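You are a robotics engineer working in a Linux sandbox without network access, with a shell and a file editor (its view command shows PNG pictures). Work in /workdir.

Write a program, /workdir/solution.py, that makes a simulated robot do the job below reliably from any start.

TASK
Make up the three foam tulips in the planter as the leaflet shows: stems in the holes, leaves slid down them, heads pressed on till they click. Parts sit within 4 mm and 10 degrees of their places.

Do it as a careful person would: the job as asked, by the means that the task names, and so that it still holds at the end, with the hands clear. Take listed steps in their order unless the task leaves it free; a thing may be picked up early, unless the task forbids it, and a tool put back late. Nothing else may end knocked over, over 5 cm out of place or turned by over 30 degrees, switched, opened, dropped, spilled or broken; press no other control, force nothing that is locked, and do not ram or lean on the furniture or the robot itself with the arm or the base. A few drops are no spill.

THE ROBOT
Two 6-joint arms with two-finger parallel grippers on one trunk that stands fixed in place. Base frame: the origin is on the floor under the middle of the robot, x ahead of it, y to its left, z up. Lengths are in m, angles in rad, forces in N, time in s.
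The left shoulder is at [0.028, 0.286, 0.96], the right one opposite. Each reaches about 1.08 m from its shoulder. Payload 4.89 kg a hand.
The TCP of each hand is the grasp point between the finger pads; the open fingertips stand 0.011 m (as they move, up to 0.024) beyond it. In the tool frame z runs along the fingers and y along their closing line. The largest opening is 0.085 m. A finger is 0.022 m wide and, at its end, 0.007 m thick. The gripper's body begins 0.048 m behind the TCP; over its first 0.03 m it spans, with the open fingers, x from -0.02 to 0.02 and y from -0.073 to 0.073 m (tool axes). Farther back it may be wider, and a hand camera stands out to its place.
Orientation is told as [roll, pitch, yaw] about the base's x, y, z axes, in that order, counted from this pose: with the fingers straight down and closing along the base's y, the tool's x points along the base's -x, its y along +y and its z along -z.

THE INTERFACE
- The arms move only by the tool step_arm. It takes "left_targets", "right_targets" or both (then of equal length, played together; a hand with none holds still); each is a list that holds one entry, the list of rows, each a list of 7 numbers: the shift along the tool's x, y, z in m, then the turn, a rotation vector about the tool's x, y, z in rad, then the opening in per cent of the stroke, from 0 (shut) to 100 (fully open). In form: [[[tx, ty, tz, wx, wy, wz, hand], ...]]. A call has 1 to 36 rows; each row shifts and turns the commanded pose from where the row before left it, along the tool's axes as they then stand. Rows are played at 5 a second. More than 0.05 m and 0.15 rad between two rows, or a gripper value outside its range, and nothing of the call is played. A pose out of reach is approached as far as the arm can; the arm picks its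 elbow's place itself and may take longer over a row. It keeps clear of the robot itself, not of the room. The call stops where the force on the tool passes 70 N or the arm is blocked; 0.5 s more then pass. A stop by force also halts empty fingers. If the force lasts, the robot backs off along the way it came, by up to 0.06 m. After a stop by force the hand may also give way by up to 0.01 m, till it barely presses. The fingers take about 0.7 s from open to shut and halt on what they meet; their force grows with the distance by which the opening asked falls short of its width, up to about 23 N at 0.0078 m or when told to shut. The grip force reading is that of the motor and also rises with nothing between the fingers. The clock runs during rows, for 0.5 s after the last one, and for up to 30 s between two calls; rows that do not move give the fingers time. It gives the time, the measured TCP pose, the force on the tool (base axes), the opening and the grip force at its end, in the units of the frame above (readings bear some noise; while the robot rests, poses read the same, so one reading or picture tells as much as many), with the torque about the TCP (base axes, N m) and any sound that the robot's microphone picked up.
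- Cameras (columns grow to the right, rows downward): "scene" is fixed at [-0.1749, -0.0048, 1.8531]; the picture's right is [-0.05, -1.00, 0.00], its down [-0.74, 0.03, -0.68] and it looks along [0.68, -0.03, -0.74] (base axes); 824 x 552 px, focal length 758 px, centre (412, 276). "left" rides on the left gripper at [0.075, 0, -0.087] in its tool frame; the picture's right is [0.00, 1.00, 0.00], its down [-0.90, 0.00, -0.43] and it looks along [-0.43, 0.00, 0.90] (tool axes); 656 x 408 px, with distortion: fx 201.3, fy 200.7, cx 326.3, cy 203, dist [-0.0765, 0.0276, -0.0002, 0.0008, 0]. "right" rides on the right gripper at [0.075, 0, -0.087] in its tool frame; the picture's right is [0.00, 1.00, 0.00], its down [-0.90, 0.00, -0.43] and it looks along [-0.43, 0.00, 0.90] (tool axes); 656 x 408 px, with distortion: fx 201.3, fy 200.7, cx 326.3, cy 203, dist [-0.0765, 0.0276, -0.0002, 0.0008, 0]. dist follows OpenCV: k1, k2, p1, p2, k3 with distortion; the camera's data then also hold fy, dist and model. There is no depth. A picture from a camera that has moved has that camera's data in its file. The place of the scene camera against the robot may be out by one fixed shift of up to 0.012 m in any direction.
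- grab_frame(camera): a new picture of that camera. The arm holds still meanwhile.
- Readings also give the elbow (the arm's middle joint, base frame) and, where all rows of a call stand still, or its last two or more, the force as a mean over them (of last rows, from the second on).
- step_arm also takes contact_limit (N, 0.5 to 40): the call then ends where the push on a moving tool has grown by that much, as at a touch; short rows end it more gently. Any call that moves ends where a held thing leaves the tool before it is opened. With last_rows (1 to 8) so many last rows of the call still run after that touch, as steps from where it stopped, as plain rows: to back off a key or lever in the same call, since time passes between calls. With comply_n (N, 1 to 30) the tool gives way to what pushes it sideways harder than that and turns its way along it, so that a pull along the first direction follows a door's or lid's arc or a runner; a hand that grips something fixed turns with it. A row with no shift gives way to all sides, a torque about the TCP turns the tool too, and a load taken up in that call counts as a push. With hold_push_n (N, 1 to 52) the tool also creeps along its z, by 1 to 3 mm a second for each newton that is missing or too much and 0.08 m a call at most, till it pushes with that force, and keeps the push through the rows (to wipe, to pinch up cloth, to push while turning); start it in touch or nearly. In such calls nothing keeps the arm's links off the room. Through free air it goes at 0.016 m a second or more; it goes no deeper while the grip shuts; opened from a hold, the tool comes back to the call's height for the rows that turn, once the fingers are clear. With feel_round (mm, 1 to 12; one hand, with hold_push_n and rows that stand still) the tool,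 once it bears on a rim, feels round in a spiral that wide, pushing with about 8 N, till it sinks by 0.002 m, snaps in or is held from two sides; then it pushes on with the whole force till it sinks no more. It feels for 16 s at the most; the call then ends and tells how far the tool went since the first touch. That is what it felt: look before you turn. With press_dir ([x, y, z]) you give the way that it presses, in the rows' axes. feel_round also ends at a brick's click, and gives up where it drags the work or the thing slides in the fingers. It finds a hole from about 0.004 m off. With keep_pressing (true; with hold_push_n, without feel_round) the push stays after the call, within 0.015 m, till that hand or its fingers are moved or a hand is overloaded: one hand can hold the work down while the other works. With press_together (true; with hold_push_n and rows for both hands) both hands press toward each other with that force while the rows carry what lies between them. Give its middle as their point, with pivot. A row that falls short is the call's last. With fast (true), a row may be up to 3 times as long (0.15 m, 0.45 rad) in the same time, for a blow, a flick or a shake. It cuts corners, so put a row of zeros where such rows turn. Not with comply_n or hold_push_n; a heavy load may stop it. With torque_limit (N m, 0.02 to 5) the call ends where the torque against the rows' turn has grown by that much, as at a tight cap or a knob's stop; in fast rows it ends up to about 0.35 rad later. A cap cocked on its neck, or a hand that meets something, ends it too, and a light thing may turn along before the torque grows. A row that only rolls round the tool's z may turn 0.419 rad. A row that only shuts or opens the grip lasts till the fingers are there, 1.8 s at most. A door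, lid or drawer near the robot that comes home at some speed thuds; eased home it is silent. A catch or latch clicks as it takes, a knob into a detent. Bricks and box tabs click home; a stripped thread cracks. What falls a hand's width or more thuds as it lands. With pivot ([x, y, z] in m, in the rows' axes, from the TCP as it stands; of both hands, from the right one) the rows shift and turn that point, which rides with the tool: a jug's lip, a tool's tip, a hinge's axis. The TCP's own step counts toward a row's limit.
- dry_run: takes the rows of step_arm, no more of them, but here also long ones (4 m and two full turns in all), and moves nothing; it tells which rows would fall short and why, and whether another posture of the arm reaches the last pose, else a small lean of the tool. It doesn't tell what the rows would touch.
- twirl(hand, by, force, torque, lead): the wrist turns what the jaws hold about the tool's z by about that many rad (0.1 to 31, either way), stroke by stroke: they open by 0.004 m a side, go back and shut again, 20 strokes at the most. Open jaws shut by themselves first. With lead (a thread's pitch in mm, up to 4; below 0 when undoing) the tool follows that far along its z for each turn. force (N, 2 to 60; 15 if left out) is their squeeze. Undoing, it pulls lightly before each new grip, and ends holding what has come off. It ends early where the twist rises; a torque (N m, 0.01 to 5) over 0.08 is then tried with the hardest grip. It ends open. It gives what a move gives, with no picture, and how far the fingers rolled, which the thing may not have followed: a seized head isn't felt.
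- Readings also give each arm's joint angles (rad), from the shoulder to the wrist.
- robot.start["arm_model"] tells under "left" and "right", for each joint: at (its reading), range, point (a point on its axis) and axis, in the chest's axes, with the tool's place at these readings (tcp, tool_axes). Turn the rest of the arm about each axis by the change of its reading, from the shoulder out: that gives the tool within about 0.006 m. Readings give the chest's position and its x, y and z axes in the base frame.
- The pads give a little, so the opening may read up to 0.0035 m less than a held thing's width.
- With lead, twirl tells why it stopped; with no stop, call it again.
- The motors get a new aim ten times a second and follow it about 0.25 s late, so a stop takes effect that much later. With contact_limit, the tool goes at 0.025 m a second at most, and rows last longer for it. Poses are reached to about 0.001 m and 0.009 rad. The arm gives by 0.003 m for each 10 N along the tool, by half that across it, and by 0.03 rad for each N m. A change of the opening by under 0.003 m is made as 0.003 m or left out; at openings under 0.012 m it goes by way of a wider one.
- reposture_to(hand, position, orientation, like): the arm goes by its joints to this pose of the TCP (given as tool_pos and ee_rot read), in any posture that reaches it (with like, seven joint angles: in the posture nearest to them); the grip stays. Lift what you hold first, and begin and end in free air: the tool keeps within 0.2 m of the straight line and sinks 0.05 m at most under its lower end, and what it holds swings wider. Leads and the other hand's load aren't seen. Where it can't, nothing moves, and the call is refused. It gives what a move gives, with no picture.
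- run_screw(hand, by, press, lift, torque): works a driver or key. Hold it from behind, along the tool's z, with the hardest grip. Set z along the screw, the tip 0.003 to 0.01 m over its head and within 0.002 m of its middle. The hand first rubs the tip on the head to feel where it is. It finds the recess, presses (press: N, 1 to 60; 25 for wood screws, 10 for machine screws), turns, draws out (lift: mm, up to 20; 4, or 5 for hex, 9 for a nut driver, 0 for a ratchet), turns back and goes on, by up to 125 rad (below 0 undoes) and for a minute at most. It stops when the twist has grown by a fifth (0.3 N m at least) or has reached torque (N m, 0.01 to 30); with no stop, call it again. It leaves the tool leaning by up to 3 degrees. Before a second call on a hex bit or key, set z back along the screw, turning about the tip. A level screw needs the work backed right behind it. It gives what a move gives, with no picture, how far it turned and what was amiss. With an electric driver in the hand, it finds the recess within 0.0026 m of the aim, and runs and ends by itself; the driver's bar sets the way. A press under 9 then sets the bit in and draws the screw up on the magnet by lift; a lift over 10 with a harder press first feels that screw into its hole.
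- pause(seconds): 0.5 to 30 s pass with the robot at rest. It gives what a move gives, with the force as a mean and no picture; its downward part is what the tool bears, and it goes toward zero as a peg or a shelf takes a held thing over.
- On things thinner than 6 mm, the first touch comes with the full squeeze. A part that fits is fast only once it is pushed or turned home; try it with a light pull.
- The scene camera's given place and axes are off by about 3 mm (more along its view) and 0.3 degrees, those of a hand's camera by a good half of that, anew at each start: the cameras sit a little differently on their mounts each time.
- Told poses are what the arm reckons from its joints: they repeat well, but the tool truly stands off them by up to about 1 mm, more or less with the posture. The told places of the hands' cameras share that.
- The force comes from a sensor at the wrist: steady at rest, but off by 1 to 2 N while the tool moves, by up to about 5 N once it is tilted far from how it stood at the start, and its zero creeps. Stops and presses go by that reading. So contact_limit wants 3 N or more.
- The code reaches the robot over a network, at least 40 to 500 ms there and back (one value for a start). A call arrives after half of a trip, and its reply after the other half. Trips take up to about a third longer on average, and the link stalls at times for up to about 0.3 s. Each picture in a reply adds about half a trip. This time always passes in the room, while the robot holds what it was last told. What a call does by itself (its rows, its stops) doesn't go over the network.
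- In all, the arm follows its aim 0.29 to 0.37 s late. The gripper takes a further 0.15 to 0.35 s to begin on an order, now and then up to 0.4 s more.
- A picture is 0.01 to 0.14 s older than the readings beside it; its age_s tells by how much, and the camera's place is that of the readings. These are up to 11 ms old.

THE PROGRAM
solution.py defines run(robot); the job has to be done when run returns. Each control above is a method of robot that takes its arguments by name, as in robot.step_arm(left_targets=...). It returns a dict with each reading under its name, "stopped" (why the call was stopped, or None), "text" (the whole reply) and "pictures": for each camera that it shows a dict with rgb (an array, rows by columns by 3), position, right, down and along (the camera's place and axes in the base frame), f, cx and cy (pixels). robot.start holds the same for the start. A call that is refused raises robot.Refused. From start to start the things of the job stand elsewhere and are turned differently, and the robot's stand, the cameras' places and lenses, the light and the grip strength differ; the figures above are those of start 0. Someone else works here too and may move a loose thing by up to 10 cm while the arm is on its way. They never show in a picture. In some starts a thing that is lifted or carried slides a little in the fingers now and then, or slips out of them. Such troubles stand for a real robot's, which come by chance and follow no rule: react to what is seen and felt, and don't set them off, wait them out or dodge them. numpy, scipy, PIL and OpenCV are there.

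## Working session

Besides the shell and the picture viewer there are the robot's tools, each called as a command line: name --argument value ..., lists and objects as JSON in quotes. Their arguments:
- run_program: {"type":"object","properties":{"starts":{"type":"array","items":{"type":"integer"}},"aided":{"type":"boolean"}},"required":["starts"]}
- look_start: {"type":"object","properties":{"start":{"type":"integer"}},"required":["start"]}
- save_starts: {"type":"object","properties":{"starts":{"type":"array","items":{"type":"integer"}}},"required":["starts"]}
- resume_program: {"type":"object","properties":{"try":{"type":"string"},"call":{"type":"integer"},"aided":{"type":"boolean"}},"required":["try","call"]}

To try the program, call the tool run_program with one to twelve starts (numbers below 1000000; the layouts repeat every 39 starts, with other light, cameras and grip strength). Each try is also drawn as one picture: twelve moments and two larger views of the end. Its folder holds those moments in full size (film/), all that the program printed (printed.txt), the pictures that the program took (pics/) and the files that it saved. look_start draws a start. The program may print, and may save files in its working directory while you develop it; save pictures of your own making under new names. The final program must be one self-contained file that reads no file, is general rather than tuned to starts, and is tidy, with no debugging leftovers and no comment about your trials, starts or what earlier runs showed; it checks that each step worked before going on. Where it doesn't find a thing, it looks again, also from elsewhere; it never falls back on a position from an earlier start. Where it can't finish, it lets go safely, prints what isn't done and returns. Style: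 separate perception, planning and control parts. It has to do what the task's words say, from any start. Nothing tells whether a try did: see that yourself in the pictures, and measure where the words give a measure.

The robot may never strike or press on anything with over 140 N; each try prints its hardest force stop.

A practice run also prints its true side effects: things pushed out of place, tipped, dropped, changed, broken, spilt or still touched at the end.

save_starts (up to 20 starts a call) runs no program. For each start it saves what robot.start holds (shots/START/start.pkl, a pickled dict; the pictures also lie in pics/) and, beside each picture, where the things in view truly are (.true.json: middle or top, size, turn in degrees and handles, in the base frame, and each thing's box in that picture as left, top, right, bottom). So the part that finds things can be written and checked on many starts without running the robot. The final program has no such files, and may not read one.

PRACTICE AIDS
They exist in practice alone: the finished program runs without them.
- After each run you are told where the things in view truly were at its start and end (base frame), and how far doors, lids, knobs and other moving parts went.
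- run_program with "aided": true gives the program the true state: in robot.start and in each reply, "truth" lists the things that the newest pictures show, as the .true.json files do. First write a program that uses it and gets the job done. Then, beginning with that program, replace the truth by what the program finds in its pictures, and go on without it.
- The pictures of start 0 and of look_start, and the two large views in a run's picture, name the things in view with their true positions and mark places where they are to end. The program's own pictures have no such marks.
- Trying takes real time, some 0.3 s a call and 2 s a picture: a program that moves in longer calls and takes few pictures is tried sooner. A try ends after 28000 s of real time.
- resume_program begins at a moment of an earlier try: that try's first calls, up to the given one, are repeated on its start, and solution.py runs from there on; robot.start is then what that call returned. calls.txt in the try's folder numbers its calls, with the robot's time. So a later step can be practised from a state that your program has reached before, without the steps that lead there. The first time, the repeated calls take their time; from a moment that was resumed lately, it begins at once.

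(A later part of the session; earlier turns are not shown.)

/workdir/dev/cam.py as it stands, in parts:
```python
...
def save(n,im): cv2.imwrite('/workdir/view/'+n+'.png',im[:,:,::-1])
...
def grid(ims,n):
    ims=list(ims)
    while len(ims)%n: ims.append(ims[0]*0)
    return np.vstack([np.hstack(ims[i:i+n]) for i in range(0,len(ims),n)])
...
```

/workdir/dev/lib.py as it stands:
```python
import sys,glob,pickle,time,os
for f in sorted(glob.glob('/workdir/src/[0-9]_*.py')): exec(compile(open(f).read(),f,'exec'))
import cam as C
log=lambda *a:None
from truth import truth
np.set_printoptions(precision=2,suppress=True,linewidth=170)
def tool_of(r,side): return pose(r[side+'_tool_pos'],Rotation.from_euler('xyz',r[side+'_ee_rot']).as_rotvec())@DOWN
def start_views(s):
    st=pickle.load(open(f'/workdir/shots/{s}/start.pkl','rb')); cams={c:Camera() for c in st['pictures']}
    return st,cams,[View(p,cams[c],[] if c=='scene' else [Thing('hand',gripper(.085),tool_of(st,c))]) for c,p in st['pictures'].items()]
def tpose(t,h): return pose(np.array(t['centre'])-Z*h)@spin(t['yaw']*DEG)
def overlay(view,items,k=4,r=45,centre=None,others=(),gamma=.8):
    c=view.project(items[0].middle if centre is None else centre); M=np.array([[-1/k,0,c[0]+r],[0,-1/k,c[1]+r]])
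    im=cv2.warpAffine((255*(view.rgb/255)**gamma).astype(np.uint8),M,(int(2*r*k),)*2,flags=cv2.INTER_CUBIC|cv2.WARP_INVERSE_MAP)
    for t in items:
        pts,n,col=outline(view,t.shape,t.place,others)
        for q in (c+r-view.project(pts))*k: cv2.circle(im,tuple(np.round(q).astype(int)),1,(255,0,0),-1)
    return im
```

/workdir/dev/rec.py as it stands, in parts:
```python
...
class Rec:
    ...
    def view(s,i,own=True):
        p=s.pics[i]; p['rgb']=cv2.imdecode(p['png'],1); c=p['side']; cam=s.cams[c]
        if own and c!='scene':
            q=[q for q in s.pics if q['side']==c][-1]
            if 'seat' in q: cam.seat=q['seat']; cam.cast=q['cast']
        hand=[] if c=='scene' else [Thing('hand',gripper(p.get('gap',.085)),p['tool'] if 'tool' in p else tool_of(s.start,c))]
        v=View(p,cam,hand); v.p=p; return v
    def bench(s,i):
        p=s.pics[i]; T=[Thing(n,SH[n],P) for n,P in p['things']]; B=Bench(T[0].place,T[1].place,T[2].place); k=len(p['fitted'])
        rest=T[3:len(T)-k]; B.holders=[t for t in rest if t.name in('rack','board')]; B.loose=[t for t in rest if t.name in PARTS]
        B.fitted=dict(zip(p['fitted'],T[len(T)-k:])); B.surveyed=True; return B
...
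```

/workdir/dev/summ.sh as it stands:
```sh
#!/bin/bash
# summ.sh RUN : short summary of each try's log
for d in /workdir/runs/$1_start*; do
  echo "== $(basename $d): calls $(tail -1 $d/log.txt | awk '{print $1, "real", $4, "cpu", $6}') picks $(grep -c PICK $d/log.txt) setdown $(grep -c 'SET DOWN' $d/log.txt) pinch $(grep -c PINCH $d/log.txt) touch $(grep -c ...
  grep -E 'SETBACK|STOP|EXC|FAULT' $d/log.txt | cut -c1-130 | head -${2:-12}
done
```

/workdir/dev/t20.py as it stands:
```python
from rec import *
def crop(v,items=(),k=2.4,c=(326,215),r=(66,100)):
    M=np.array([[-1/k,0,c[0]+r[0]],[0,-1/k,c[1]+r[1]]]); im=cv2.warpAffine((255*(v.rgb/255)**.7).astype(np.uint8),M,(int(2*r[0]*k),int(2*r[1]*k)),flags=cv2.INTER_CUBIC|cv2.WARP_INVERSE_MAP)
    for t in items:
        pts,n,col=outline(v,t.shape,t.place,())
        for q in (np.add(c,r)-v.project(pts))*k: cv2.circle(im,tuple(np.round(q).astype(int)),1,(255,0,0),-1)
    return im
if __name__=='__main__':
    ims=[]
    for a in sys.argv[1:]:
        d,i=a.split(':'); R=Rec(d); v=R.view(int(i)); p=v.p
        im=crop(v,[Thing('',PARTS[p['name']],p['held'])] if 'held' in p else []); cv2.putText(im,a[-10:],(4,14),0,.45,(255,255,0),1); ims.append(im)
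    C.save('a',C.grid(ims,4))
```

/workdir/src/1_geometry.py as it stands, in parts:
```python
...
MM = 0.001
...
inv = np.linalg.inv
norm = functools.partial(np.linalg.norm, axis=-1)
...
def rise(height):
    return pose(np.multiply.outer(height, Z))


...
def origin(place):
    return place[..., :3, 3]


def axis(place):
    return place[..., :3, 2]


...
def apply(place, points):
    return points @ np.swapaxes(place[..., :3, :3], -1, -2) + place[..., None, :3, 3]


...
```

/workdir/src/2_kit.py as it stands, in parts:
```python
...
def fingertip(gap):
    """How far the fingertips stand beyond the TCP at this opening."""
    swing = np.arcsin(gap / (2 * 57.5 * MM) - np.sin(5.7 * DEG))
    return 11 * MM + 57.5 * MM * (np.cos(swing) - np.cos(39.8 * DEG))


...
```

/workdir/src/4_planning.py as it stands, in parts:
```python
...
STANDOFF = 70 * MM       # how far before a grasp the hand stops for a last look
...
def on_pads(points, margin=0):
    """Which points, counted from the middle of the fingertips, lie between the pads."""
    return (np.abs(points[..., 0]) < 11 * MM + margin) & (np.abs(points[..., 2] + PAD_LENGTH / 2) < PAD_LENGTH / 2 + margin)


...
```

run_program --starts '[101,26,30,33,25,37,38,40,42,46,53,60]' --aided true

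```text
start 101: the program ran to its end; ended at 575 s after 277 calls; force stops 0; side effects: none; picture: runs/020_start101/film.png
truly, at the start (base frame, m): tulip planter middle [0.524, -0.69, 0.749], turned -177.0 degrees; tulip stem middle [0.506, -0.817, 0.796], turned -90.0 degrees; tulip stem middle [0.568, -0.817, 0.796], turned -90.0 degrees; tulip stem middle [0.63, -0.817, 0.796], turned -90.0 degrees; tulip leaf sleeve middle [0.501, -0.266, 0.767], turned 48.0 degrees; tulip leaf sleeve middle [0.562, -0.523, 0.757], turned 75.0 degrees; tulip leaf sleeve middle [0.453, -0.204, 0.757], turned -165.0 degrees; tulip head middle [0.696, -0.276, 0.75], turned 127.0 degrees; tulip head middle [0.463, -0.515, 0.75], turned -124.0 degrees; tulip head middle [0.45, -0.446, 0.75], turned -176.0 degrees; leaf board middle [0.526, -0.29, 0.733], turned -90.0 degrees; stem rack middle [0.567, -0.815, 0.736], turned -90.0 degrees
truly, at the end (base frame, m): tulip planter middle [0.524, -0.69, 0.749], turned -177.0 degrees; tulip stem middle [0.473, -0.694, 0.798], turned -91.0 degrees; tulip stem middle [0.523, -0.689, 0.818], turned -89.0 degrees; tulip stem middle [0.573, -0.688, 0.798], turned -102.0 degrees; tulip leaf sleeve middle [0.473, -0.693, 0.813], turned 68.0 degrees; tulip leaf sleeve middle [0.573, -0.687, 0.813], turned 64.0 degrees; tulip leaf sleeve middle [0.523, -0.69, 0.813], turned 64.0 degrees; tulip head middle [0.573, -0.689, 0.884], turned 88.0 degrees; tulip head middle [0.522, -0.688, 0.904], turned -137.0 degrees; tulip head middle [0.473, -0.694, 0.884], turned 156.0 degrees; leaflet middle [0.731, -0.542, 0.853], turned -92.0 degrees; stem rack middle [0.568, -0.816, 0.736], turned -90.0 degrees; flower board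 middle [0.526, -0.395, 0.73], turned -90.0 degrees
The three tulips are made up.

start 26: the program ran to its end; ended at 763 s after 302 calls; force stops 0; side effects: none; picture: runs/020_start26/film.png
truly, at the start (base frame, m): tulip planter middle [0.758, -0.081, 0.749], turned 127.0 degrees; tulip stem middle [0.861, -0.306, 0.796], turned -55.0 degrees; tulip stem middle [0.912, -0.271, 0.796], turned -55.0 degrees; tulip stem middle [0.963, -0.235, 0.796], turned -55.0 degrees; tulip leaf sleeve middle [0.64, 0.269, 0.757], turned 25.0 degrees; tulip leaf sleeve middle [0.489, 0.125, 0.767], turned 64.0 degrees; tulip leaf sleeve middle [0.414, 0.126, 0.757], turned 28.0 degrees; tulip head middle [0.73, -0.217, 0.75], turned 68.0 degrees; tulip head middle [0.654, -0.138, 0.75], turned 131.0 degrees; tulip head middle [0.484, -0.028, 0.75], turned -130.0 degrees; leaf board middle [0.501, 0.098, 0.733], turned -46.0 degrees; flower board middle [0.581, 0.022, 0.73], turned -45.0 degrees; leaflet middle [0.841, 0.063, 0.853], turned -45.0 degrees
truly, at the end (base frame, m): tulip planter middle [0.758, -0.081, 0.749], turned 127.0 degrees; tulip stem middle [0.788, -0.121, 0.798], turned -38.0 degrees; tulip stem middle [0.757, -0.081, 0.818], turned -117.0 degrees; tulip stem middle [0.727, -0.041, 0.798], turned -35.0 degrees; tulip leaf sleeve middle [0.788, -0.121, 0.813], turned 14.0 degrees; tulip leaf sleeve middle [0.727, -0.041, 0.813], turned 11.0 degrees; tulip leaf sleeve middle [0.757, -0.081, 0.813], turned 10.0 degrees; tulip head middle [0.787, -0.122, 0.884], turned 70.0 degrees; tulip head middle [0.757, -0.082, 0.904], turned 135.0 degrees; tulip head middle [0.725, -0.042, 0.884], turned -144.0 degrees
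Setback: a move was stopped in row 10 (right hand): the held thing left the tool
Setback: the stem part is not in the hand
The three tulips are made up.

start 30: the program ran to its end; ended at 553 s after 255 calls; force stops 0; side effects: none; picture: runs/020_start30/film.png
truly, at the start (base frame, m): tulip planter middle [0.855, -0.263, 0.749], turned -145.0 degrees; tulip stem middle [0.884, -0.395, 0.796], turned -56.0 degrees; tulip stem middle [0.935, -0.361, 0.796], turned -56.0 degrees; tulip stem middle [0.987, -0.326, 0.796], turned -56.0 degrees; tulip leaf sleeve middle [0.685, 0.097, 0.757], turned -153.0 degrees; tulip leaf sleeve middle [0.558, 0.162, 0.757], turned 90.0 degrees; tulip leaf sleeve middle [0.715, -0.221, 0.757], turned -81.0 degrees; tulip head middle [0.784, -0.178, 0.75], turned -63.0 degrees; tulip head middle [0.756, -0.102, 0.75], turned -68.0 degrees; tulip head middle [0.68, -0.156, 0.75], turned -61.0 degrees; leaf board middle [0.577, 0.026, 0.733], turned -45.0 degrees; flower board middle [0.651, -0.049, 0.73], turned -45.0 degrees; leaflet middle [0.926, -0.037, 0.853], turned -46.0 degrees
truly, at the end (base frame, m): tulip planter middle [0.855, -0.263, 0.749], turned -145.0 degrees; tulip stem middle [0.897, -0.235, 0.798], turned -57.0 degrees; tulip stem middle [0.813, -0.292, 0.798], turned -50.0 degrees; tulip stem middle [0.856, -0.264, 0.818], turned -60.0 degrees; tulip leaf sleeve middle [0.814, -0.291, 0.813], turned -82.0 degrees; tulip leaf sleeve middle [0.897, -0.235, 0.813], turned 97.0 degrees; tulip leaf sleeve middle [0.855, -0.263, 0.813], turned -83.0 degrees; tulip head middle [0.897, -0.237, 0.884], turned -61.0 degrees; tulip head middle [0.856, -0.265, 0.904], turned -81.0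 degrees; tulip head middle [0.812, -0.292, 0.884], turned -79.0 degrees
The three tulips are made up.

start 33: the program ran to its end; ended at 495 s after 248 calls; force stops 0; side effects: none; picture: runs/020_start33/film.png
truly, at the start (base frame, m): tulip planter middle [0.717, -0.133, 0.749], turned -45.0 degrees; tulip stem middle [0.847, -0.406, 0.796], turned -42.0 degrees; tulip stem middle [0.889, -0.36, 0.796], turned -42.0 degrees; tulip stem middle [0.93, -0.314, 0.796], turned -42.0 degrees; tulip leaf sleeve middle [0.634, -0.208, 0.757], turned -114.0 degrees; tulip leaf sleeve middle [0.515, 0.168, 0.757], turned 78.0 degrees; tulip leaf sleeve middle [0.618, 0.17, 0.757], turned 9.0 degrees; tulip head middle [0.368, 0.076, 0.75], turned 122.0 degrees; tulip head middle [0.82, -0.298, 0.75], turned 36.0 degrees; tulip head middle [0.748, -0.272, 0.75], turned 146.0 degrees; leaf board middle [0.506, 0.026, 0.733], turned -45.0 degrees; flower board middle [0.581, -0.049, 0.73], turned -45.0 degrees; leaflet middle [0.849, -0.019, 0.853], turned -46.0 degrees
truly, at the end (base frame, m): tulip planter middle [0.717, -0.133, 0.749], turned -45.0 degrees; tulip stem middle [0.751, -0.169, 0.798], turned -21.0 degrees; tulip stem middle [0.681, -0.097, 0.798], turned -26.0 degrees; tulip stem middle [0.715, -0.133, 0.818], turned -27.0 degrees; tulip leaf sleeve middle [0.681, -0.097, 0.813], turned -162.0 degrees; tulip leaf sleeve middle [0.716, -0.132, 0.813], turned 18.0 degrees; tulip leaf sleeve middle [0.752, -0.168, 0.813], turned 16.0 degrees; tulip head middle [0.68, -0.097, 0.884], turned 100.0 degrees; tulip head middle [0.714, -0.132, 0.904], turned 57.0 degrees; tulip head middle [0.75, -0.169, 0.884], turned 158.0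 degrees
The three tulips are made up.

start 25: the program ran to its end; ended at 512 s after 248 calls; force stops 0; side effects: none; picture: runs/020_start25/film.png
truly, at the start (base frame, m): tulip planter middle [0.781, -0.249, 0.749], turned 47.0 degrees; tulip stem middle [0.814, -0.381, 0.796], turned -78.0 degrees; tulip stem middle [0.874, -0.368, 0.796], turned -78.0 degrees; tulip stem middle [0.935, -0.355, 0.796], turned -78.0 degrees; tulip leaf sleeve middle [0.688, -0.075, 0.757], turned -40.0 degrees; tulip leaf sleeve middle [0.657, -0.246, 0.757], turned 108.0 degrees; tulip leaf sleeve middle [0.527, 0.188, 0.757], turned -158.0 degrees; tulip head middle [0.465, 0.126, 0.75], turned 36.0 degrees; tulip head middle [0.716, -0.19, 0.75], turned 132.0 degrees; tulip head middle [0.583, -0.147, 0.75], turned 23.0 degrees; leaf board middle [0.506, 0.025, 0.733], turned -45.0 degrees; flower board middle [0.581, -0.049, 0.73], turned -45.0 degrees; leaflet middle [0.803, 0.027, 0.853], turned -45.0 degrees; stem rack middle [0.873, -0.366, 0.736], turned -78.0 degrees
truly, at the end (base frame, m): tulip planter middle [0.781, -0.249, 0.749], turned 47.0 degrees; tulip stem middle [0.815, -0.213, 0.798], turned -70.0 degrees; tulip stem middle [0.748, -0.285, 0.798], turned -76.0 degrees; tulip stem middle [0.782, -0.249, 0.818], turned -67.0 degrees; tulip leaf sleeve middle [0.747, -0.285, 0.813], turned 108.0 degrees; tulip leaf sleeve middle [0.815, -0.212, 0.813], turned 111.0 degrees; tulip leaf sleeve middle [0.781, -0.249, 0.813], turned 107.0 degrees; tulip head middle [0.814, -0.214, 0.884], turned -7.0 degrees; tulip head middle [0.782, -0.248, 0.904], turned 156.0 degrees; tulip head middle [0.748, -0.286, 0.884], turned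 15.0 degrees
The three tulips are made up.

start 37: the program ran to its end; ended at 642 s after 303 calls; force stops 0; side effects: none; picture: runs/020_start37/film.png
truly, at the start (base frame, m): tulip planter middle [0.833, -0.223, 0.749], turned -142.0 degrees; tulip stem middle [0.877, -0.351, 0.796], turned -41.0 degrees; tulip stem middle [0.917, -0.304, 0.796], turned -41.0 degrees; tulip stem middle [0.957, -0.257, 0.796], turned -41.0 degrees; tulip leaf sleeve middle [0.731, -0.172, 0.757], turned -174.0 degrees; tulip leaf sleeve middle [0.699, 0.209, 0.757], turned 130.0 degrees; tulip leaf sleeve middle [0.657, 0.142, 0.757], turned -64.0 degrees; tulip head middle [0.76, -0.092, 0.75], turned -108.0 degrees; tulip head middle [0.647, -0.033, 0.76], turned -82.0 degrees; tulip head middle [0.464, 0.104, 0.75], turned -39.0 degrees; leaf board middle [0.577, 0.026, 0.733], turned -45.0 degrees; flower board middle [0.651, -0.054, 0.73], turned -38.0 degrees
truly, at the end (base frame, m): tulip planter middle [0.833, -0.223, 0.749], turned -142.0 degrees; tulip stem middle [0.872, -0.192, 0.798], turned -32.0 degrees; tulip stem middle [0.792, -0.253, 0.798], turned -32.0 degrees; tulip stem middle [0.833, -0.223, 0.818], turned -32.0 degrees; tulip leaf sleeve middle [0.832, -0.223, 0.813], turned 97.0 degrees; tulip leaf sleeve middle [0.793, -0.253, 0.813], turned -77.0 degrees; tulip leaf sleeve middle [0.872, -0.192, 0.813], turned -78.0 degrees; tulip head middle [0.871, -0.192, 0.884], turned -116.0 degrees; tulip head middle [0.834, -0.224, 0.904], turned -96.0 degrees; tulip head middle [0.79, -0.254, 0.884], turned -76.0 degrees
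The three tulips are made up.

start 38: the program ran to its end; ended at 627 s after 287 calls; force stops 0; side effects: none; picture: runs/020_start38/film.png
truly, at the start (base frame, m): tulip planter middle [0.75, -0.251, 0.749], turned 94.0 degrees; tulip stem middle [0.818, -0.397, 0.796], turned -58.0 degrees; tulip stem middle [0.87, -0.364, 0.796], turned -58.0 degrees; tulip stem middle [0.923, -0.331, 0.796], turned -58.0 degrees; tulip leaf sleeve middle [0.418, 0.002, 0.757], turned -78.0 degrees; tulip leaf sleeve middle [0.429, 0.101, 0.757], turned -72.0 degrees; tulip leaf sleeve middle [0.538, 0.087, 0.767], turned -146.0 degrees; tulip head middle [0.5, 0.153, 0.75], turned -26.0 degrees; tulip head middle [0.554, -0.091, 0.76], turned 22.0 degrees; tulip head middle [0.625, -0.186, 0.75], turned 120.0 degrees; leaf board middle [0.506, 0.026, 0.733], turned -45.0 degrees; flower board middle [0.587, -0.07, 0.73], turned -57.0 degrees; leaflet middle [0.825, -0.002, 0.853], turned -47.0 degrees; stem rack middle [0.869, -0.363, 0.736], turned -58.0 degrees
truly, at the end (base frame, m): tulip planter middle [0.75, -0.251, 0.749], turned 94.0 degrees; tulip stem middle [0.754, -0.3, 0.798], turned -48.0 degrees; tulip stem middle [0.746, -0.201, 0.798], turned -53.0 degrees; tulip stem middle [0.75, -0.25, 0.818], turned -46.0 degrees; tulip leaf sleeve middle [0.747, -0.201, 0.813], turned -22.0 degrees; tulip leaf sleeve middle [0.751, -0.251, 0.813], turned -22.0 degrees; tulip leaf sleeve middle [0.754, -0.301, 0.813], turned 158.0 degrees; tulip head middle [0.754, -0.299, 0.884], turned -72.0 degrees; tulip head middle [0.75, -0.249, 0.904], turned 25.0 degrees; tulip head middle [0.745, -0.2, 0.884], turned 112.0 degrees
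The three tulips are made up.

start 40: the program ran to its end; ended at 550 s after 246 calls; force stops 0; side effects: none; picture: runs/020_start40/film.png
truly, at the start (base frame, m): tulip planter middle [0.688, -0.157, 0.749], turned -143.0 degrees; tulip stem middle [0.844, -0.397, 0.796], turned -58.0 degrees; tulip stem middle [0.897, -0.364, 0.796], turned -58.0 degrees; tulip stem middle [0.949, -0.33, 0.796], turned -58.0 degrees; tulip leaf sleeve middle [0.643, 0.126, 0.757], turned -9.0 degrees; tulip leaf sleeve middle [0.448, 0.016, 0.757], turned -148.0 degrees; tulip leaf sleeve middle [0.546, 0.158, 0.757], turned -11.0 degrees; tulip head middle [0.544, -0.111, 0.76], turned 111.0 degrees; tulip head middle [0.763, -0.282, 0.75], turned 9.0 degrees; tulip head middle [0.754, -0.379, 0.75], turned -91.0 degrees; leaf board middle [0.542, -0.01, 0.733], turned -45.0 degrees; flower board middle [0.616, -0.084, 0.73], turned -45.0 degrees
truly, at the end (base frame, m): tulip planter middle [0.688, -0.157, 0.749], turned -143.0 degrees; tulip stem middle [0.727, -0.127, 0.798], turned -25.0 degrees; tulip stem middle [0.647, -0.187, 0.798], turned -42.0 degrees; tulip stem middle [0.689, -0.158, 0.818], turned -48.0 degrees; tulip leaf sleeve middle [0.688, -0.157, 0.813], turned -82.0 degrees; tulip leaf sleeve middle [0.648, -0.187, 0.813], turned -82.0 degrees; tulip leaf sleeve middle [0.728, -0.127, 0.813], turned -78.0 degrees; tulip head middle [0.726, -0.128, 0.884], turned 98.0 degrees; tulip head middle [0.689, -0.158, 0.904], turned 61.0 degrees; tulip head middle [0.646, -0.186, 0.884], turned -80.0 degrees
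The three tulips are made up.

start 42: the program ran to its end; ended at 685 s after 280 calls; force stops 0; side effects: none; picture: runs/020_start42/film.png
truly, at the start (base frame, m): tulip planter middle [0.75, -0.095, 0.749], turned -44.0 degrees; tulip stem middle [0.802, -0.266, 0.796], turned -54.0 degrees; tulip stem middle [0.852, -0.229, 0.796], turned -54.0 degrees; tulip stem middle [0.902, -0.193, 0.796], turned -54.0 degrees; tulip leaf sleeve middle [0.681, -0.191, 0.757], turned -23.0 degrees; tulip leaf sleeve middle [0.456, 0.064, 0.767], turned 91.0 degrees; tulip leaf sleeve middle [0.422, 0.12, 0.757], turned 35.0 degrees; tulip head middle [0.633, -0.043, 0.737], turned -145.0 degrees; tulip head middle [0.746, -0.22, 0.75], turned -138.0 degrees; tulip head middle [0.621, -0.11, 0.75], turned -164.0 degrees; leaf board middle [0.535, 0.103, 0.733], turned -45.0 degrees; flower board middle [0.594, 0.018, 0.73], turned -38.0 degrees; leaflet middle [0.863, 0.048, 0.853], turned -44.0 degrees; stem rack middle [0.85, -0.228, 0.736], turned -54.0 degrees
truly, at the end (base frame, m): tulip planter middle [0.75, -0.095, 0.749], turned -44.0 degrees; tulip stem middle [0.787, -0.13, 0.798], turned -41.0 degrees; tulip stem middle [0.713, -0.061, 0.798], turned -35.0 degrees; tulip stem middle [0.749, -0.095, 0.818], turned -49.0 degrees; tulip leaf sleeve middle [0.714, -0.061, 0.813], turned -164.0 degrees; tulip leaf sleeve middle [0.75, -0.095, 0.813], turned 20.0 degrees; tulip leaf sleeve middle [0.787, -0.13, 0.813], turned 20.0 degrees; tulip head middle [0.712, -0.061, 0.884], turned 47.0 degrees; tulip head middle [0.748, -0.094, 0.904], turned -121.0 degrees; tulip head middle [0.788, -0.13, 0.884], turned -165.0 degrees
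The three tulips are made up.

start 46: the program ran to its end; ended at 695 s after 293 calls; force stops 0; side effects: none; picture: runs/020_start46/film.png
truly, at the start (base frame, m): tulip planter middle [0.731, -0.062, 0.749], turned -51.0 degrees; tulip stem middle [0.802, -0.301, 0.796], turned -40.0 degrees; tulip stem middle [0.842, -0.253, 0.796], turned -40.0 degrees; tulip stem middle [0.881, -0.206, 0.796], turned -40.0 degrees; tulip leaf sleeve middle [0.429, 0.146, 0.757], turned -81.0 degrees; tulip leaf sleeve middle [0.595, -0.099, 0.757], turned 137.0 degrees; tulip leaf sleeve middle [0.549, 0.209, 0.729], turned 161.0 degrees; tulip head middle [0.74, -0.204, 0.75], turned -23.0 degrees; tulip head middle [0.547, 0.292, 0.75], turned -104.0 degrees; tulip head middle [0.67, -0.14, 0.75], turned 89.0 degrees; leaf board middle [0.515, 0.084, 0.733], turned -44.0 degrees; flower board middle [0.581, 0.022, 0.73], turned -45.0 degrees; leaflet middle [0.852, 0.048, 0.853], turned -47.0 degrees
truly, at the end (base frame, m): tulip planter middle [0.731, -0.062, 0.749], turned -51.0 degrees; tulip stem middle [0.763, -0.102, 0.798], turned -18.0 degrees; tulip stem middle [0.699, -0.024, 0.798], turned -16.0 degrees; tulip stem middle [0.731, -0.063, 0.818], turned -31.0 degrees; tulip leaf sleeve middle [0.7, -0.023, 0.813], turned -168.0 degrees; tulip leaf sleeve middle [0.731, -0.062, 0.813], turned 12.0 degrees; tulip leaf sleeve middle [0.763, -0.101, 0.813], turned -163.0 degrees; tulip head middle [0.698, -0.024, 0.884], turned -7.0 degrees; tulip head middle [0.731, -0.063, 0.904], turned -87.0 degrees; tulip head middle [0.763, -0.103, 0.884], turned 88.0 degrees
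The three tulips are made up.

start 53: the program ran to its end; ended at 599 s after 283 calls; force stops 0; side effects: none; picture: runs/020_start53/film.png
truly, at the start (base frame, m): tulip planter middle [0.712, -0.104, 0.749], turned -45.0 degrees; tulip stem middle [0.792, -0.351, 0.796], turned -38.0 degrees; tulip stem middle [0.83, -0.302, 0.796], turned -38.0 degrees; tulip stem middle [0.869, -0.254, 0.796], turned -38.0 degrees; tulip leaf sleeve middle [0.362, 0.123, 0.729], turned -141.0 degrees; tulip leaf sleeve middle [0.544, 0.221, 0.757], turned 90.0 degrees; tulip leaf sleeve middle [0.436, 0.134, 0.767], turned 126.0 degrees; tulip head middle [0.591, -0.092, 0.75], turned 156.0 degrees; tulip head middle [0.747, -0.272, 0.75], turned 163.0 degrees; tulip head middle [0.677, -0.197, 0.75], turned 47.0 degrees; stem rack middle [0.829, -0.302, 0.736], turned -38.0 degrees; leaf board middle [0.428, 0.083, 0.733], turned -38.0 degrees; leaflet middle [0.805, 0.028, 0.853], turned -45.0 degrees; flower board middle [0.545, -0.013, 0.73], turned -45.0 degrees
truly, at the end (base frame, m): tulip planter middle [0.712, -0.104, 0.749], turned -45.0 degrees; tulip stem middle [0.747, -0.14, 0.798], turned -27.0 degrees; tulip stem middle [0.71, -0.104, 0.818], turned -16.0 degrees; tulip stem middle [0.675, -0.069, 0.798], turned -25.0 degrees; tulip leaf sleeve middle [0.747, -0.139, 0.813], turned -161.0 degrees; tulip leaf sleeve middle [0.676, -0.069, 0.813], turned 21.0 degrees; tulip leaf sleeve middle [0.711, -0.103, 0.813], turned 19.0 degrees; tulip head middle [0.674, -0.07, 0.884], turned 161.0 degrees; tulip head middle [0.709, -0.104, 0.904], turned 150.0 degrees; tulip head middle [0.746, -0.141, 0.884], turned 55.0 degrees
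Setback: the fingers missed the leaf part
The three tulips are made up.

start 60: the program ran to its end; ended at 1154 s after 475 calls; force stops 0; side effects: none; picture: runs/020_start60/film.png
truly, at the start (base frame, m): tulip planter middle [0.621, 0.489, 0.749], turned 2.0 degrees; tulip stem middle [0.862, 0.474, 0.796], turned -13.0 degrees; tulip stem middle [0.877, 0.534, 0.796], turned -13.0 degrees; tulip stem middle [0.891, 0.595, 0.796], turned -13.0 degrees; tulip leaf sleeve middle [0.334, 0.555, 0.767], turned 7.0 degrees; tulip leaf sleeve middle [0.226, 0.513, 0.757], turned -67.0 degrees; tulip leaf sleeve middle [0.33, 0.364, 0.757], turned -172.0 degrees; tulip head middle [0.252, 0.622, 0.75], turned -138.0 degrees; tulip head middle [0.758, 0.453, 0.75], turned 64.0 degrees; tulip head middle [0.329, 0.645, 0.75], turned 26.0 degrees; leaf board middle [0.34, 0.476, 0.733], turned 0.0 degrees
truly, at the end (base frame, m): tulip planter middle [0.621, 0.489, 0.749], turned 2.0 degrees; tulip stem middle [0.671, 0.49, 0.798], turned -1.0 degrees; tulip stem middle [0.57, 0.487, 0.798], turned -9.0 degrees; tulip stem middle [0.622, 0.488, 0.818], turned -19.0 degrees; tulip leaf sleeve middle [0.621, 0.488, 0.813], turned -112.0 degrees; tulip leaf sleeve middle [0.203, 0.472, 0.729], turned -24.0 degrees; tulip leaf sleeve middle [0.57, 0.487, 0.813], turned -114.0 degrees; tulip head middle [0.252, 0.622, 0.75], turned -138.0 degrees; tulip head middle [0.758, 0.453, 0.75], turned 64.0 degrees; tulip head middle [0.329, 0.645, 0.75], turned 26.0 degrees
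Setback: the fingers missed the leaf part
Setback: the fingers missed the leaf part
Setback: the fingers missed the leaf part
Stopping: no more progress is being made
Not done: the leaf of tulip 3 is not fitted; the pink head of tulip 1 is not fitted; the white head of tulip 3 is not fitted; the yellow head of tulip 2 is not fitted.
```

```bash
cd /workdir && ls runs/020_start60; dev/summ.sh 020 4; grep -v '    mv' runs/020_start60/log.txt | grep -v -E 'cand (pink|yellow|white)|stock|planter' | awk '$1>=100' | cut -c1-130 | head -75
```

```text
calls.txt
film
film.png
log.txt
pics
printed.txt
rec.pkl
solution.py
== 020_start101: calls 277 real 962.14 cpu 45.79 picks 9 setdown 0 pinch 2 touch 3 enter 9 thud 0 | The three tulips are made up.
== 020_start25: calls 248 real 902.95 cpu 41.54 picks 9 setdown 0 pinch 0 touch 3 enter 9 thud 0 | The three tulips are made up.
== 020_start26: calls 302 real 1232.79 cpu 56.17 picks 10 setdown 0 pinch 0 touch 3 enter 11 thud 2 | The three tulips are made up.
 52 p18 SETBACK a move was stopped in row 10 (right hand): the held thing left the tool
 54 p19 SETBACK the stem part is not in the hand
== 020_start30: calls 255 real 947.92 cpu 41.67 picks 9 setdown 0 pinch 0 touch 3 enter 10 thud 0 | The three tulips are made up.
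== 020_start33: calls 248 real 874.87 cpu 43.29 picks 9 setdown 0 pinch 0 touch 3 enter 9 thud 0 | The three tulips are made up.
== 020_start37: calls 303 real 1061.08 cpu 60.47 picks 10 setdown 1 pinch 1 touch 3 enter 9 thud 0 | The three tulips are made up.
== 020_start38: calls 287 real 1090.74 cpu 60.25 picks 10 setdown 1 pinch 0 touch 3 enter 9 thud 0 | The three tulips are made up.
== 020_start40: calls 246 real 984.62 cpu 41.41 picks 9 setdown 0 pinch 0 touch 3 enter 9 thud 1 | The three tulips are made up.
== 020_start42: calls 280 real 1105.41 cpu 64.66 picks 10 setdown 1 pinch 0 touch 3 enter 9 thud 0 | The three tulips are made up.
== 020_start46: calls 293 real 1195.52 cpu 53.18 picks 9 setdown 0 pinch 2 touch 4 enter 9 thud 1 | The three tulips are made up.
== 020_start53: calls 283 real 1007.12 cpu 61.53 picks 10 setdown 0 pinch 0 touch 3 enter 9 thud 0 | The three tulips are made up.
133 p37 SETBACK the fingers missed the leaf part
== 020_start60: calls 475 real 1641.71 cpu 217.82 picks 9 setdown 1 pinch 0 touch 0 enter 5 thud 1 | Not done: the leaf of tulip 3 is not fitted; the pink head of tulip 1 is not fitted; the white head 
181 p48 SETBACK the fingers missed the leaf part
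212 p58 SETBACK the fingers missed the leaf part
242 p68 SETBACK the fingers missed the leaf part
473 p172 STOP no more progress is being made
101 p29   held 0.79 None 16.40 <leaf e[-0.1 -0.0 -1.4] t0.5/0.0 y-0.0> d [-0.5 -0.0 -0.2]
101 p29   stem 0.55 <stem e[-0.4 -0.6 -0.1] t0.4/0.0>
103 p30   held 0.83 None 16.40 <leaf e[-0.7 -0.7 -0.7] t0.4/1.0 y-0.0> d [-0.0 0.0 0.0]
103 p30   stem 0.69 <stem e[-0.7 -0.8 -0.1] t0.4/0.0>
105 p30   ENTER 0.00 10.15
106 p30   HOME 28.56 False
109 p31   measure ('leaf', 0) 0.75 [1.0] <leaf e[-0.2 -0.9 -0.4] t0.4/0.0 y0.5> off 0.96 0.71
109 p31 PICK <leaf e[0.5 -1.3 -0.6] t0.2/0.0 y0.0> 4.52 slant 0.17 w 62.20
112 p32   refit 0.86 0.97 <leaf e[0.3 -1.1 -0.5] t0.1/0.0 y0.1>
121 p33   held 0.90 None 63.50 <leaf e[-0.7 -1.2 -0.7] t0.8/1.0 y-0.1> d [-1.1 -0.2 -0.0]
124 p33 SET DOWN <leaf e[179.4 44.6 -56.2] t0.3/0.0 y-86.1> -0.00
148 p42   cand leaf 0.60 0.83 <leaf e[0.1 -0.5 -1.0] t0.4/0.0 y-0.2>
148 p42   cand leaf 0.60 0.76 <leaf e[0.6 -1.6 -0.2] t0.8/0.0 y0.0>
148 p42 PICK <leaf e[0.1 -0.5 -1.0] t0.4/0.0 y-0.2> 0.05 slant 0.00 w 19.00
151 p43   refit 0.89 1.00 <leaf e[0.2 -0.5 -0.8] t0.4/0.0 y0.3>
160 p44   held 0.74 None 16.00 <leaf e[-0.6 -0.7 -1.5] t0.7/1.0 y-1.2> d [-0.4 -0.4 0.2]
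162 p45   held 0.82 None 16.00 <leaf e[-0.7 -0.4 -1.6] t1.1/1.0 y-0.5> d [0.7 -0.7 -0.2]
162 p45   stem 0.70 <stem e[-0.3 -1.8 -0.2] t2.4/2.0>
164 p46   held 0.84 None 16.00 <leaf e[-0.3 -0.4 -1.9] t0.4/0.0 y-0.7> d [0.2 -0.0 0.0]
164 p46   stem 0.77 <stem e[-0.3 -1.9 -0.2] t2.4/2.0>
166 p46   ENTER 0.00 10.65
167 p46   HOME 27.56 False
170 p47   measure ('leaf', 1) 0.78 [1.0] <leaf e[-0.1 -1.1 -0.2] t0.6/0.0 y0.2> off 1.00 2.45
170 p47 PICK <leaf e[0.6 -1.6 -0.2] t0.8/0.0 y0.0> 7.07 slant 39.23 w 58.94
173 p48   refit 0.82 1.00 <leaf e[0.2 -0.9 -0.2] t0.6/0.0 y-0.7>
181 p48 SETBACK the fingers missed the leaf part
201 p57   cand leaf 0.60 0.82 <leaf e[0.7 -1.2 0.2] t0.3/0.0 y0.1>
201 p57 PICK <leaf e[0.7 -1.2 0.2] t0.3/0.0 y0.1> 6.85 slant 39.70 w 58.94
204 p58   refit 0.83 1.00 <leaf e[0.5 -0.6 0.2] t0.3/0.0 y0.0>
212 p58 SETBACK the fingers missed the leaf part
232 p67   cand leaf 0.60 0.78 <leaf e[0.3 -1.0 -0.3] t0.4/0.0 y-0.2>
232 p67 PICK <leaf e[0.3 -1.0 -0.3] t0.4/0.0 y-0.2> 6.86 slant 39.57 w 50.96
235 p68   refit 0.79 1.00 <leaf e[-0.4 -0.6 -0.3] t0.4/0.0 y-0.4>
242 p68 SETBACK the fingers missed the leaf part
262 p77   cand leaf 0.60 0.77 <leaf e[0.9 -1.7 1.8] t87.0/87.0>
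281 p86   cand leaf 0.60 0.76 <leaf e[2.8 -4.4 1.7] t87.0/87.0>
301 p95   cand leaf 0.60 0.75 <leaf e[1.5 -1.2 1.5] t87.0/87.0>
319 p103   cand leaf 0.60 0.72 <leaf e[3.2 -6.3 5.5] t86.1/87.0>
339 p112   cand leaf 0.60 0.81 <leaf e[1.7 -1.4 1.6] t87.0/87.0>
357 p120   cand leaf 0.60 0.77 <leaf e[4.1 -5.5 3.8] t83.8/87.0>
377 p129   cand leaf 0.60 0.75 <leaf e[0.8 -1.5 1.7] t87.0/87.0>
397 p138   cand leaf 0.60 0.69 <leaf e[3.0 -4.0 1.5] t87.0/87.0>
417 p147   cand leaf 0.60 0.77 <leaf e[1.4 -1.2 1.3] t87.0/87.0>
435 p155   cand leaf 0.60 0.75 <leaf e[0.8 -3.9 1.9] t87.0/87.0>
455 p164   cand leaf 0.60 0.85 <leaf e[-0.0 -0.9 -0.5] t85.2/87.0>
473 p172   cand leaf 0.60 0.69 <leaf e[2.8 -2.8 2.3] t81.4/87.0>
473 p172 STOP no more progress is being made
473 p172 END stem 0 <stem e[0.8 -3.9 -0.0] t0.0/1.0> 0.14 0.00 True
473 p172 END stem 2 <stem e[-0.3 -4.3 -0.0] t0.0/0.0> 0.47 -0.00 True
473 p172 END stem 1 <stem e[-1.2 -3.6 -0.0] t0.0/1.0> 2.65 -0.02 True
473 p172 END leaf 0 <leaf e[0.8 -3.9 0.5] t0.0/0.0 y-0.5> 0.96 0.71 True
473 p172 END leaf 1 <leaf e[-0.2 -3.6 0.5] t0.0/0.0 y-2.5> 1.00 2.45 True
475 p172 real 1641.71 cpu 217.82
```

```bash
cd /workdir && awk '$1>=170 && $1<=182' runs/020_start60/log.txt | cut -c1-150; awk '$1>=236 && $1<=243' runs/020_start60/log.txt | cut -c1-150;  awk '$1>=120 && $1<=134' runs/020_start53/log.txt | cut -c1-150; ls runs/020_start60/film
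```

```text
170 p47   measure ('leaf', 1) 0.78 [1.0] <leaf e[-0.1 -1.1 -0.2] t0.6/0.0 y0.2> off 1.00 2.45
170 p47 PICK <leaf e[0.6 -1.6 -0.2] t0.8/0.0 y0.0> 7.07 slant 39.23 w 58.94
171 p47     mv 2  e [0.0 0.0 -0.2] 0.11 F [-1.3 -1.0 -0.7] gap 71.30 0.00 t 344.40  
172 p47     mv 28  e [0.4 0.6 1.0] 0.35 F [-1.9 1.0 -2.0] gap 71.30 0.10 t 350.70  
173 p48   refit 0.82 1.00 <leaf e[0.2 -0.9 -0.2] t0.6/0.0 y-0.7>
174 p48     mv 2  e [-0.3 -0.1 -0.5] 0.62 F [-3.0 1.0 -1.1] gap 71.30 0.00 t 352.00  
175 p48     mv 14 5 e [0.5 -0.3 -0.6] 0.33 F [-2.5 1.0 -1.1] gap 71.30 0.10 t 355.50  
176 p48     mv 2  e [0.0 0.5 0.2] 0.21 F [-2.4 1.1 -1.8] gap 71.30 0.10 t 356.60  
177 p48     mv 5  e [-0.3 -0.3 -0.1] 0.00 F [-2.8 1.2 -1.7] gap 52.70 0.10 t 358.70  
178 p48     mv 2  e [0.0 0.0 0.0] 0.00 F [-2.3 1.0 -1.6] gap 48.80 0.00 t 360.00  
179 p48     mv 2  e [0.0 0.0 0.0] 0.00 F [-2.6 0.8 -1.4] gap 44.80 0.00 t 361.20  
180 p48     mv 2  e [0.0 0.0 0.0] 0.00 F [-2.3 1.2 -1.2] gap 70.70 0.00 t 362.70  
181 p48     mv 5  e [-0.3 -0.3 0.3] 0.00 F [-2.5 1.2 -1.9] gap 70.70 0.10 t 364.40  
181 p48 SETBACK the fingers missed the leaf part
182 p48     mv 9 15 e [0.1 0.2 -0.6] 0.00 F [-3.4 0.8 -1.5] gap 70.70 0.10 t 366.90  
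236 p68     mv 2  e [-0.6 0.7 -0.4] 0.35 F [-2.1 0.6 -1.8] gap 62.80 0.00 t 491.30  
237 p68     mv 14 5 e [-0.2 0.2 -0.0] 0.26 F [-2.1 1.5 -0.9] gap 62.80 0.10 t 494.80  
238 p68     mv 5  e [0.0 0.0 0.1] 0.53 F [-1.4 1.2 -1.5] gap 44.80 0.00 t 497.10  
239 p68     mv 2  e [0.0 0.0 0.0] 0.11 F [-1.0 1.7 -1.6] gap 40.90 0.20 t 498.40  
240 p68     mv 2  e [0.0 0.0 0.0] 0.00 F [-1.0 1.3 -1.6] gap 36.70 0.10 t 499.60  
241 p68     mv 2  e [0.0 0.0 0.0] 0.11 F [-0.9 1.2 -1.9] gap 62.80 0.10 t 501.30  
242 p68     mv 5  e [-0.2 -0.2 -0.5] 0.00 F [-2.2 1.0 -2.1] gap 62.80 0.10 t 503.00  
242 p68 SETBACK the fingers missed the leaf part
243 p68     mv 9 15 e [0.3 0.1 -0.4] 0.11 F [-2.8 1.0 -1.3] gap 62.80 0.00 t 505.50  
120 p35     mv 9 3.50 e [-0.4 -0.2 0.7] 0.27 F [0.5 -0.4 0.3] gap 16.50 8.10 t 247.50  
120 p35   ENTER 0.00 10.27
121 p35     mv 13 4 e [1.0 0.8 -1.1] 0.27 F [0.6 -0.3 -0.1] gap 16.50 8.60 t 251.00  
121 p35   HOME 29.14 False
122 p35     mv 2  e [0.0 0.0 0.0] 0.38 F [0.2 0.1 0.2] gap 30.70 0.10 t 252.50  
123 p35     mv 5  e [-0.1 -0.1 0.2] 0.00 F [-0.2 0.0 0.4] gap 30.70 0.10 t 254.30  
124 p36   measure ('leaf', 1) 0.80 [1.0] <leaf e[-0.5 -1.3 -0.1] t0.5/0.0 y0.7> off 0.87 0.46
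124 p36 PICK <leaf e[0.6 -1.7 1.0] t87.0/87.0> 4.01 slant 50.00 w 19.00
125 p36     mv 26  e [0.3 -0.3 -2.0] 0.33 F [1.2 -0.4 1.1] gap 30.70 0.00 t 260.70  
126 p37   refit 0.91 1.00 <leaf e[-0.7 0.7 1.0] t87.0/87.0>
127 p37     mv 2  e [0.2 0.7 -0.0] 0.30 F [1.2 -0.5 -0.1] gap 30.70 0.00 t 262.10  
128 p37     mv 15 5 e [0.6 0.2 -0.7] 0.44 F [0.3 0.1 0.0] gap 30.70 0.10 t 265.90  
129 p37     mv 2  e [-0.4 0.0 0.5] 0.48 F [0.4 -0.1 -0.4] gap 30.70 0.00 t 267.00  
130 p37     mv 5  e [0.1 0.0 0.1] 0.00 F [0.5 0.1 -0.2] gap 12.80 0.00 t 268.90  
131 p37     mv 2  e [-0.1 0.1 -0.1] 0.52 F [0.2 0.1 -0.5] gap 0.00 21.20 t 270.50  
132 p37     mv 2  e [0.0 0.0 0.0] 0.00 F [0.3 0.0 -0.5] gap 30.70 0.00 t 272.20  
133 p37     mv 5  e [0.0 -0.4 -0.5] 0.17 F [0.2 0.0 -0.3] gap 30.70 0.00 t 273.90  
133 p37 SETBACK the fingers missed the leaf part
134 p37     mv 9 15 e [0.0 -0.3 -0.1] 0.00 F [0.7 -0.4 -0.1] gap 30.70 0.00 t 276.50  
00_0s.png
01_43s.png
02_98s.png
03_123s.png
04_173s.png
05_247s.png
06_357s.png
07_497s.png
08_701s.png
09_825s.png
10_990s.png
11_1154s.png
```

View /workdir/runs/020_start60/film.png

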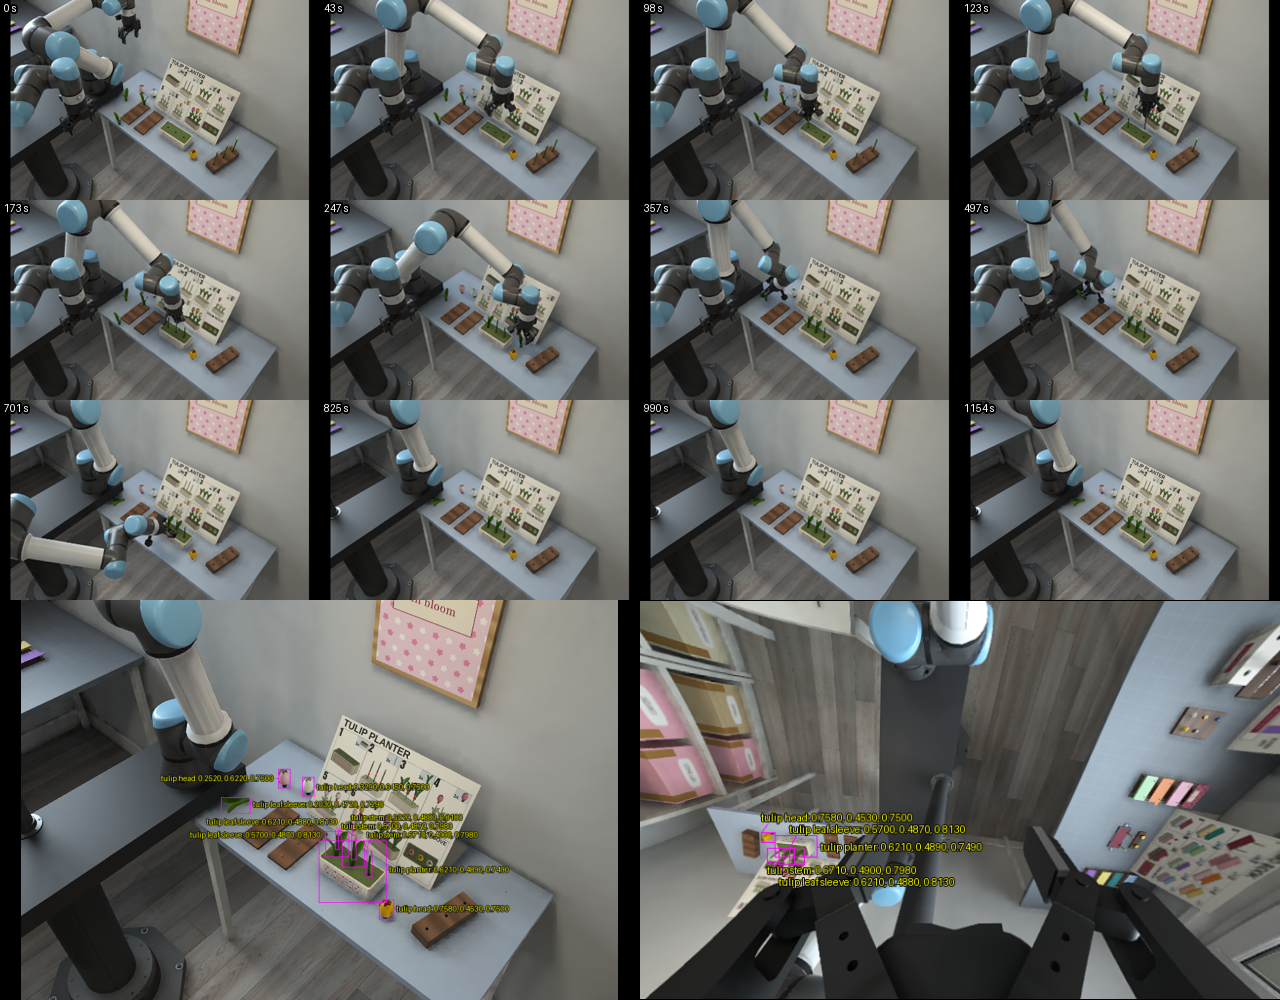

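```bash
cd /workdir/dev && cat > t48.py <<'E'
from rec import *
from t20 import crop
ims=[]
for d,i in (('020_start60',48),('020_start60',68),('020_start53',37),('013_start21',48)):
    R=Rec(d); v=R.view(i); B=R.bench(i); tool=v.p['tool']@rise(STANDOFF)
    part=min([t for t in B.loose if t.name=='leaf'],key=lambda t:norm(t.middle-origin(tool)))
    L=inv(part.place)@tool; gap=v.p['gap']-.012; tips=tool@rise(fingertip(gap-.0065))
    print(d,i,'tool in leaf: tips',origin(inv(part.place)@tips)*1e3,'z',axis(L),'y',L[:3,1],'gap',gap)
    loc=apply(inv(tips),part.cloud); h=loc[on_pads(loc,-2*MM)]; o=h[np.argsort(h[:,1])]; print('  extremes',o[:4]*1e3,o[-4:]*1e3)
    for j in (i,i+6):
        print('  truth',j,[(t['centre'],t['yaw'],t['tilt']) for t in R.pics[j]['truth'] if 'sleeve' in t['name'] and norm(t['centre']-part.middle)<.08])
    ims.append(crop(v,[part],k=2.4,c=(326,200),r=(70,110)))
C.save('a',C.grid(ims,4))
E
python t48.py
```

```text
020_start60 48 tool in leaf: tips [ 0.   -0.23 66.  ] z [ 0.16  0.61 -0.77] y [-0.96  0.26  0.01] gap 0.059300000000000005
  extremes [[ -8.58 -28.75  -2.39]
 [ -3.97 -27.46  -3.21]
 [ -2.97 -26.9   -2.9 ]
 [ -2.48 -26.62  -2.74]] [[ -0.74  28.99  -8.27]
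 [  1.61  29.41 -10.34]
 [ -0.16  29.43  -9.72]
 [  1.06  30.12 -11.31]]
  truth 48 [([0.226, 0.513, 0.757], -67.0, 0)]
  truth 54 [([0.226, 0.513, 0.757], -63.0, 0)]
020_start60 68 tool in leaf: tips [ 0.34  5.09 53.08] z [ 0.32  0.55 -0.77] y [-0.87  0.5  -0.  ] gap 0.0508
  extremes [[ -7.14 -26.31 -10.24]
 [ -6.22 -25.84  -9.84]
 [ -2.75 -24.08  -8.35]
 [ -8.2  -23.27  -4.59]] [[ -1.89  24.18 -21.55]
 [ -0.05  24.41 -26.04]
 [  0.57  24.49 -27.54]
 [  1.86  24.66 -29.21]]
  truth 68 [([0.226, 0.513, 0.757], -61.0, 0)]
  truth 74 [([0.203, 0.472, 0.729], -24.0, 87)]
020_start53 37 tool in leaf: tips [-0.19 -1.95  7.61] z [-0.   -0.76 -0.65] y [ 1. -0.  0.] gap 0.0187
  extremes [[ -6.76  -8.28  -8.28]
 [ -3.95  -7.96  -5.9 ]
 [ -8.42  -7.36 -12.32]
 [ -8.28  -7.36  -6.74]] [[ -5.46   7.76 -10.04]
 [ -7.95   7.85 -12.86]
 [ -3.93   8.36  -5.91]
 [ -6.74   8.68  -8.29]]
  truth 37 [([0.362, 0.123, 0.729], -141.0, 87)]
  truth 43 []
013_start21 48 tool in leaf: tips [-1.56 -5.44 71.69] z [-0.16 -0.61 -0.77] y [ 0.96 -0.27  0.01] gap 0.05740000000000001
  extremes [[  4.15 -27.51  -2.48]
 [  5.14 -26.95  -2.17]
 [  5.64 -26.67  -2.01]
 [  7.12  25.53  -2.6 ]] [[ 5.84 27.04 -2.28]
 [ 5.74 27.61 -3.31]
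 [ 7.47 28.92 -7.66]
 [ 8.04 29.36 -9.11]]
  truth 48 [([0.226, 0.513, 0.757], -67.0, 0)]
  truth 54 [([0.228, 0.51, 0.757], -64.0, 0)]
```

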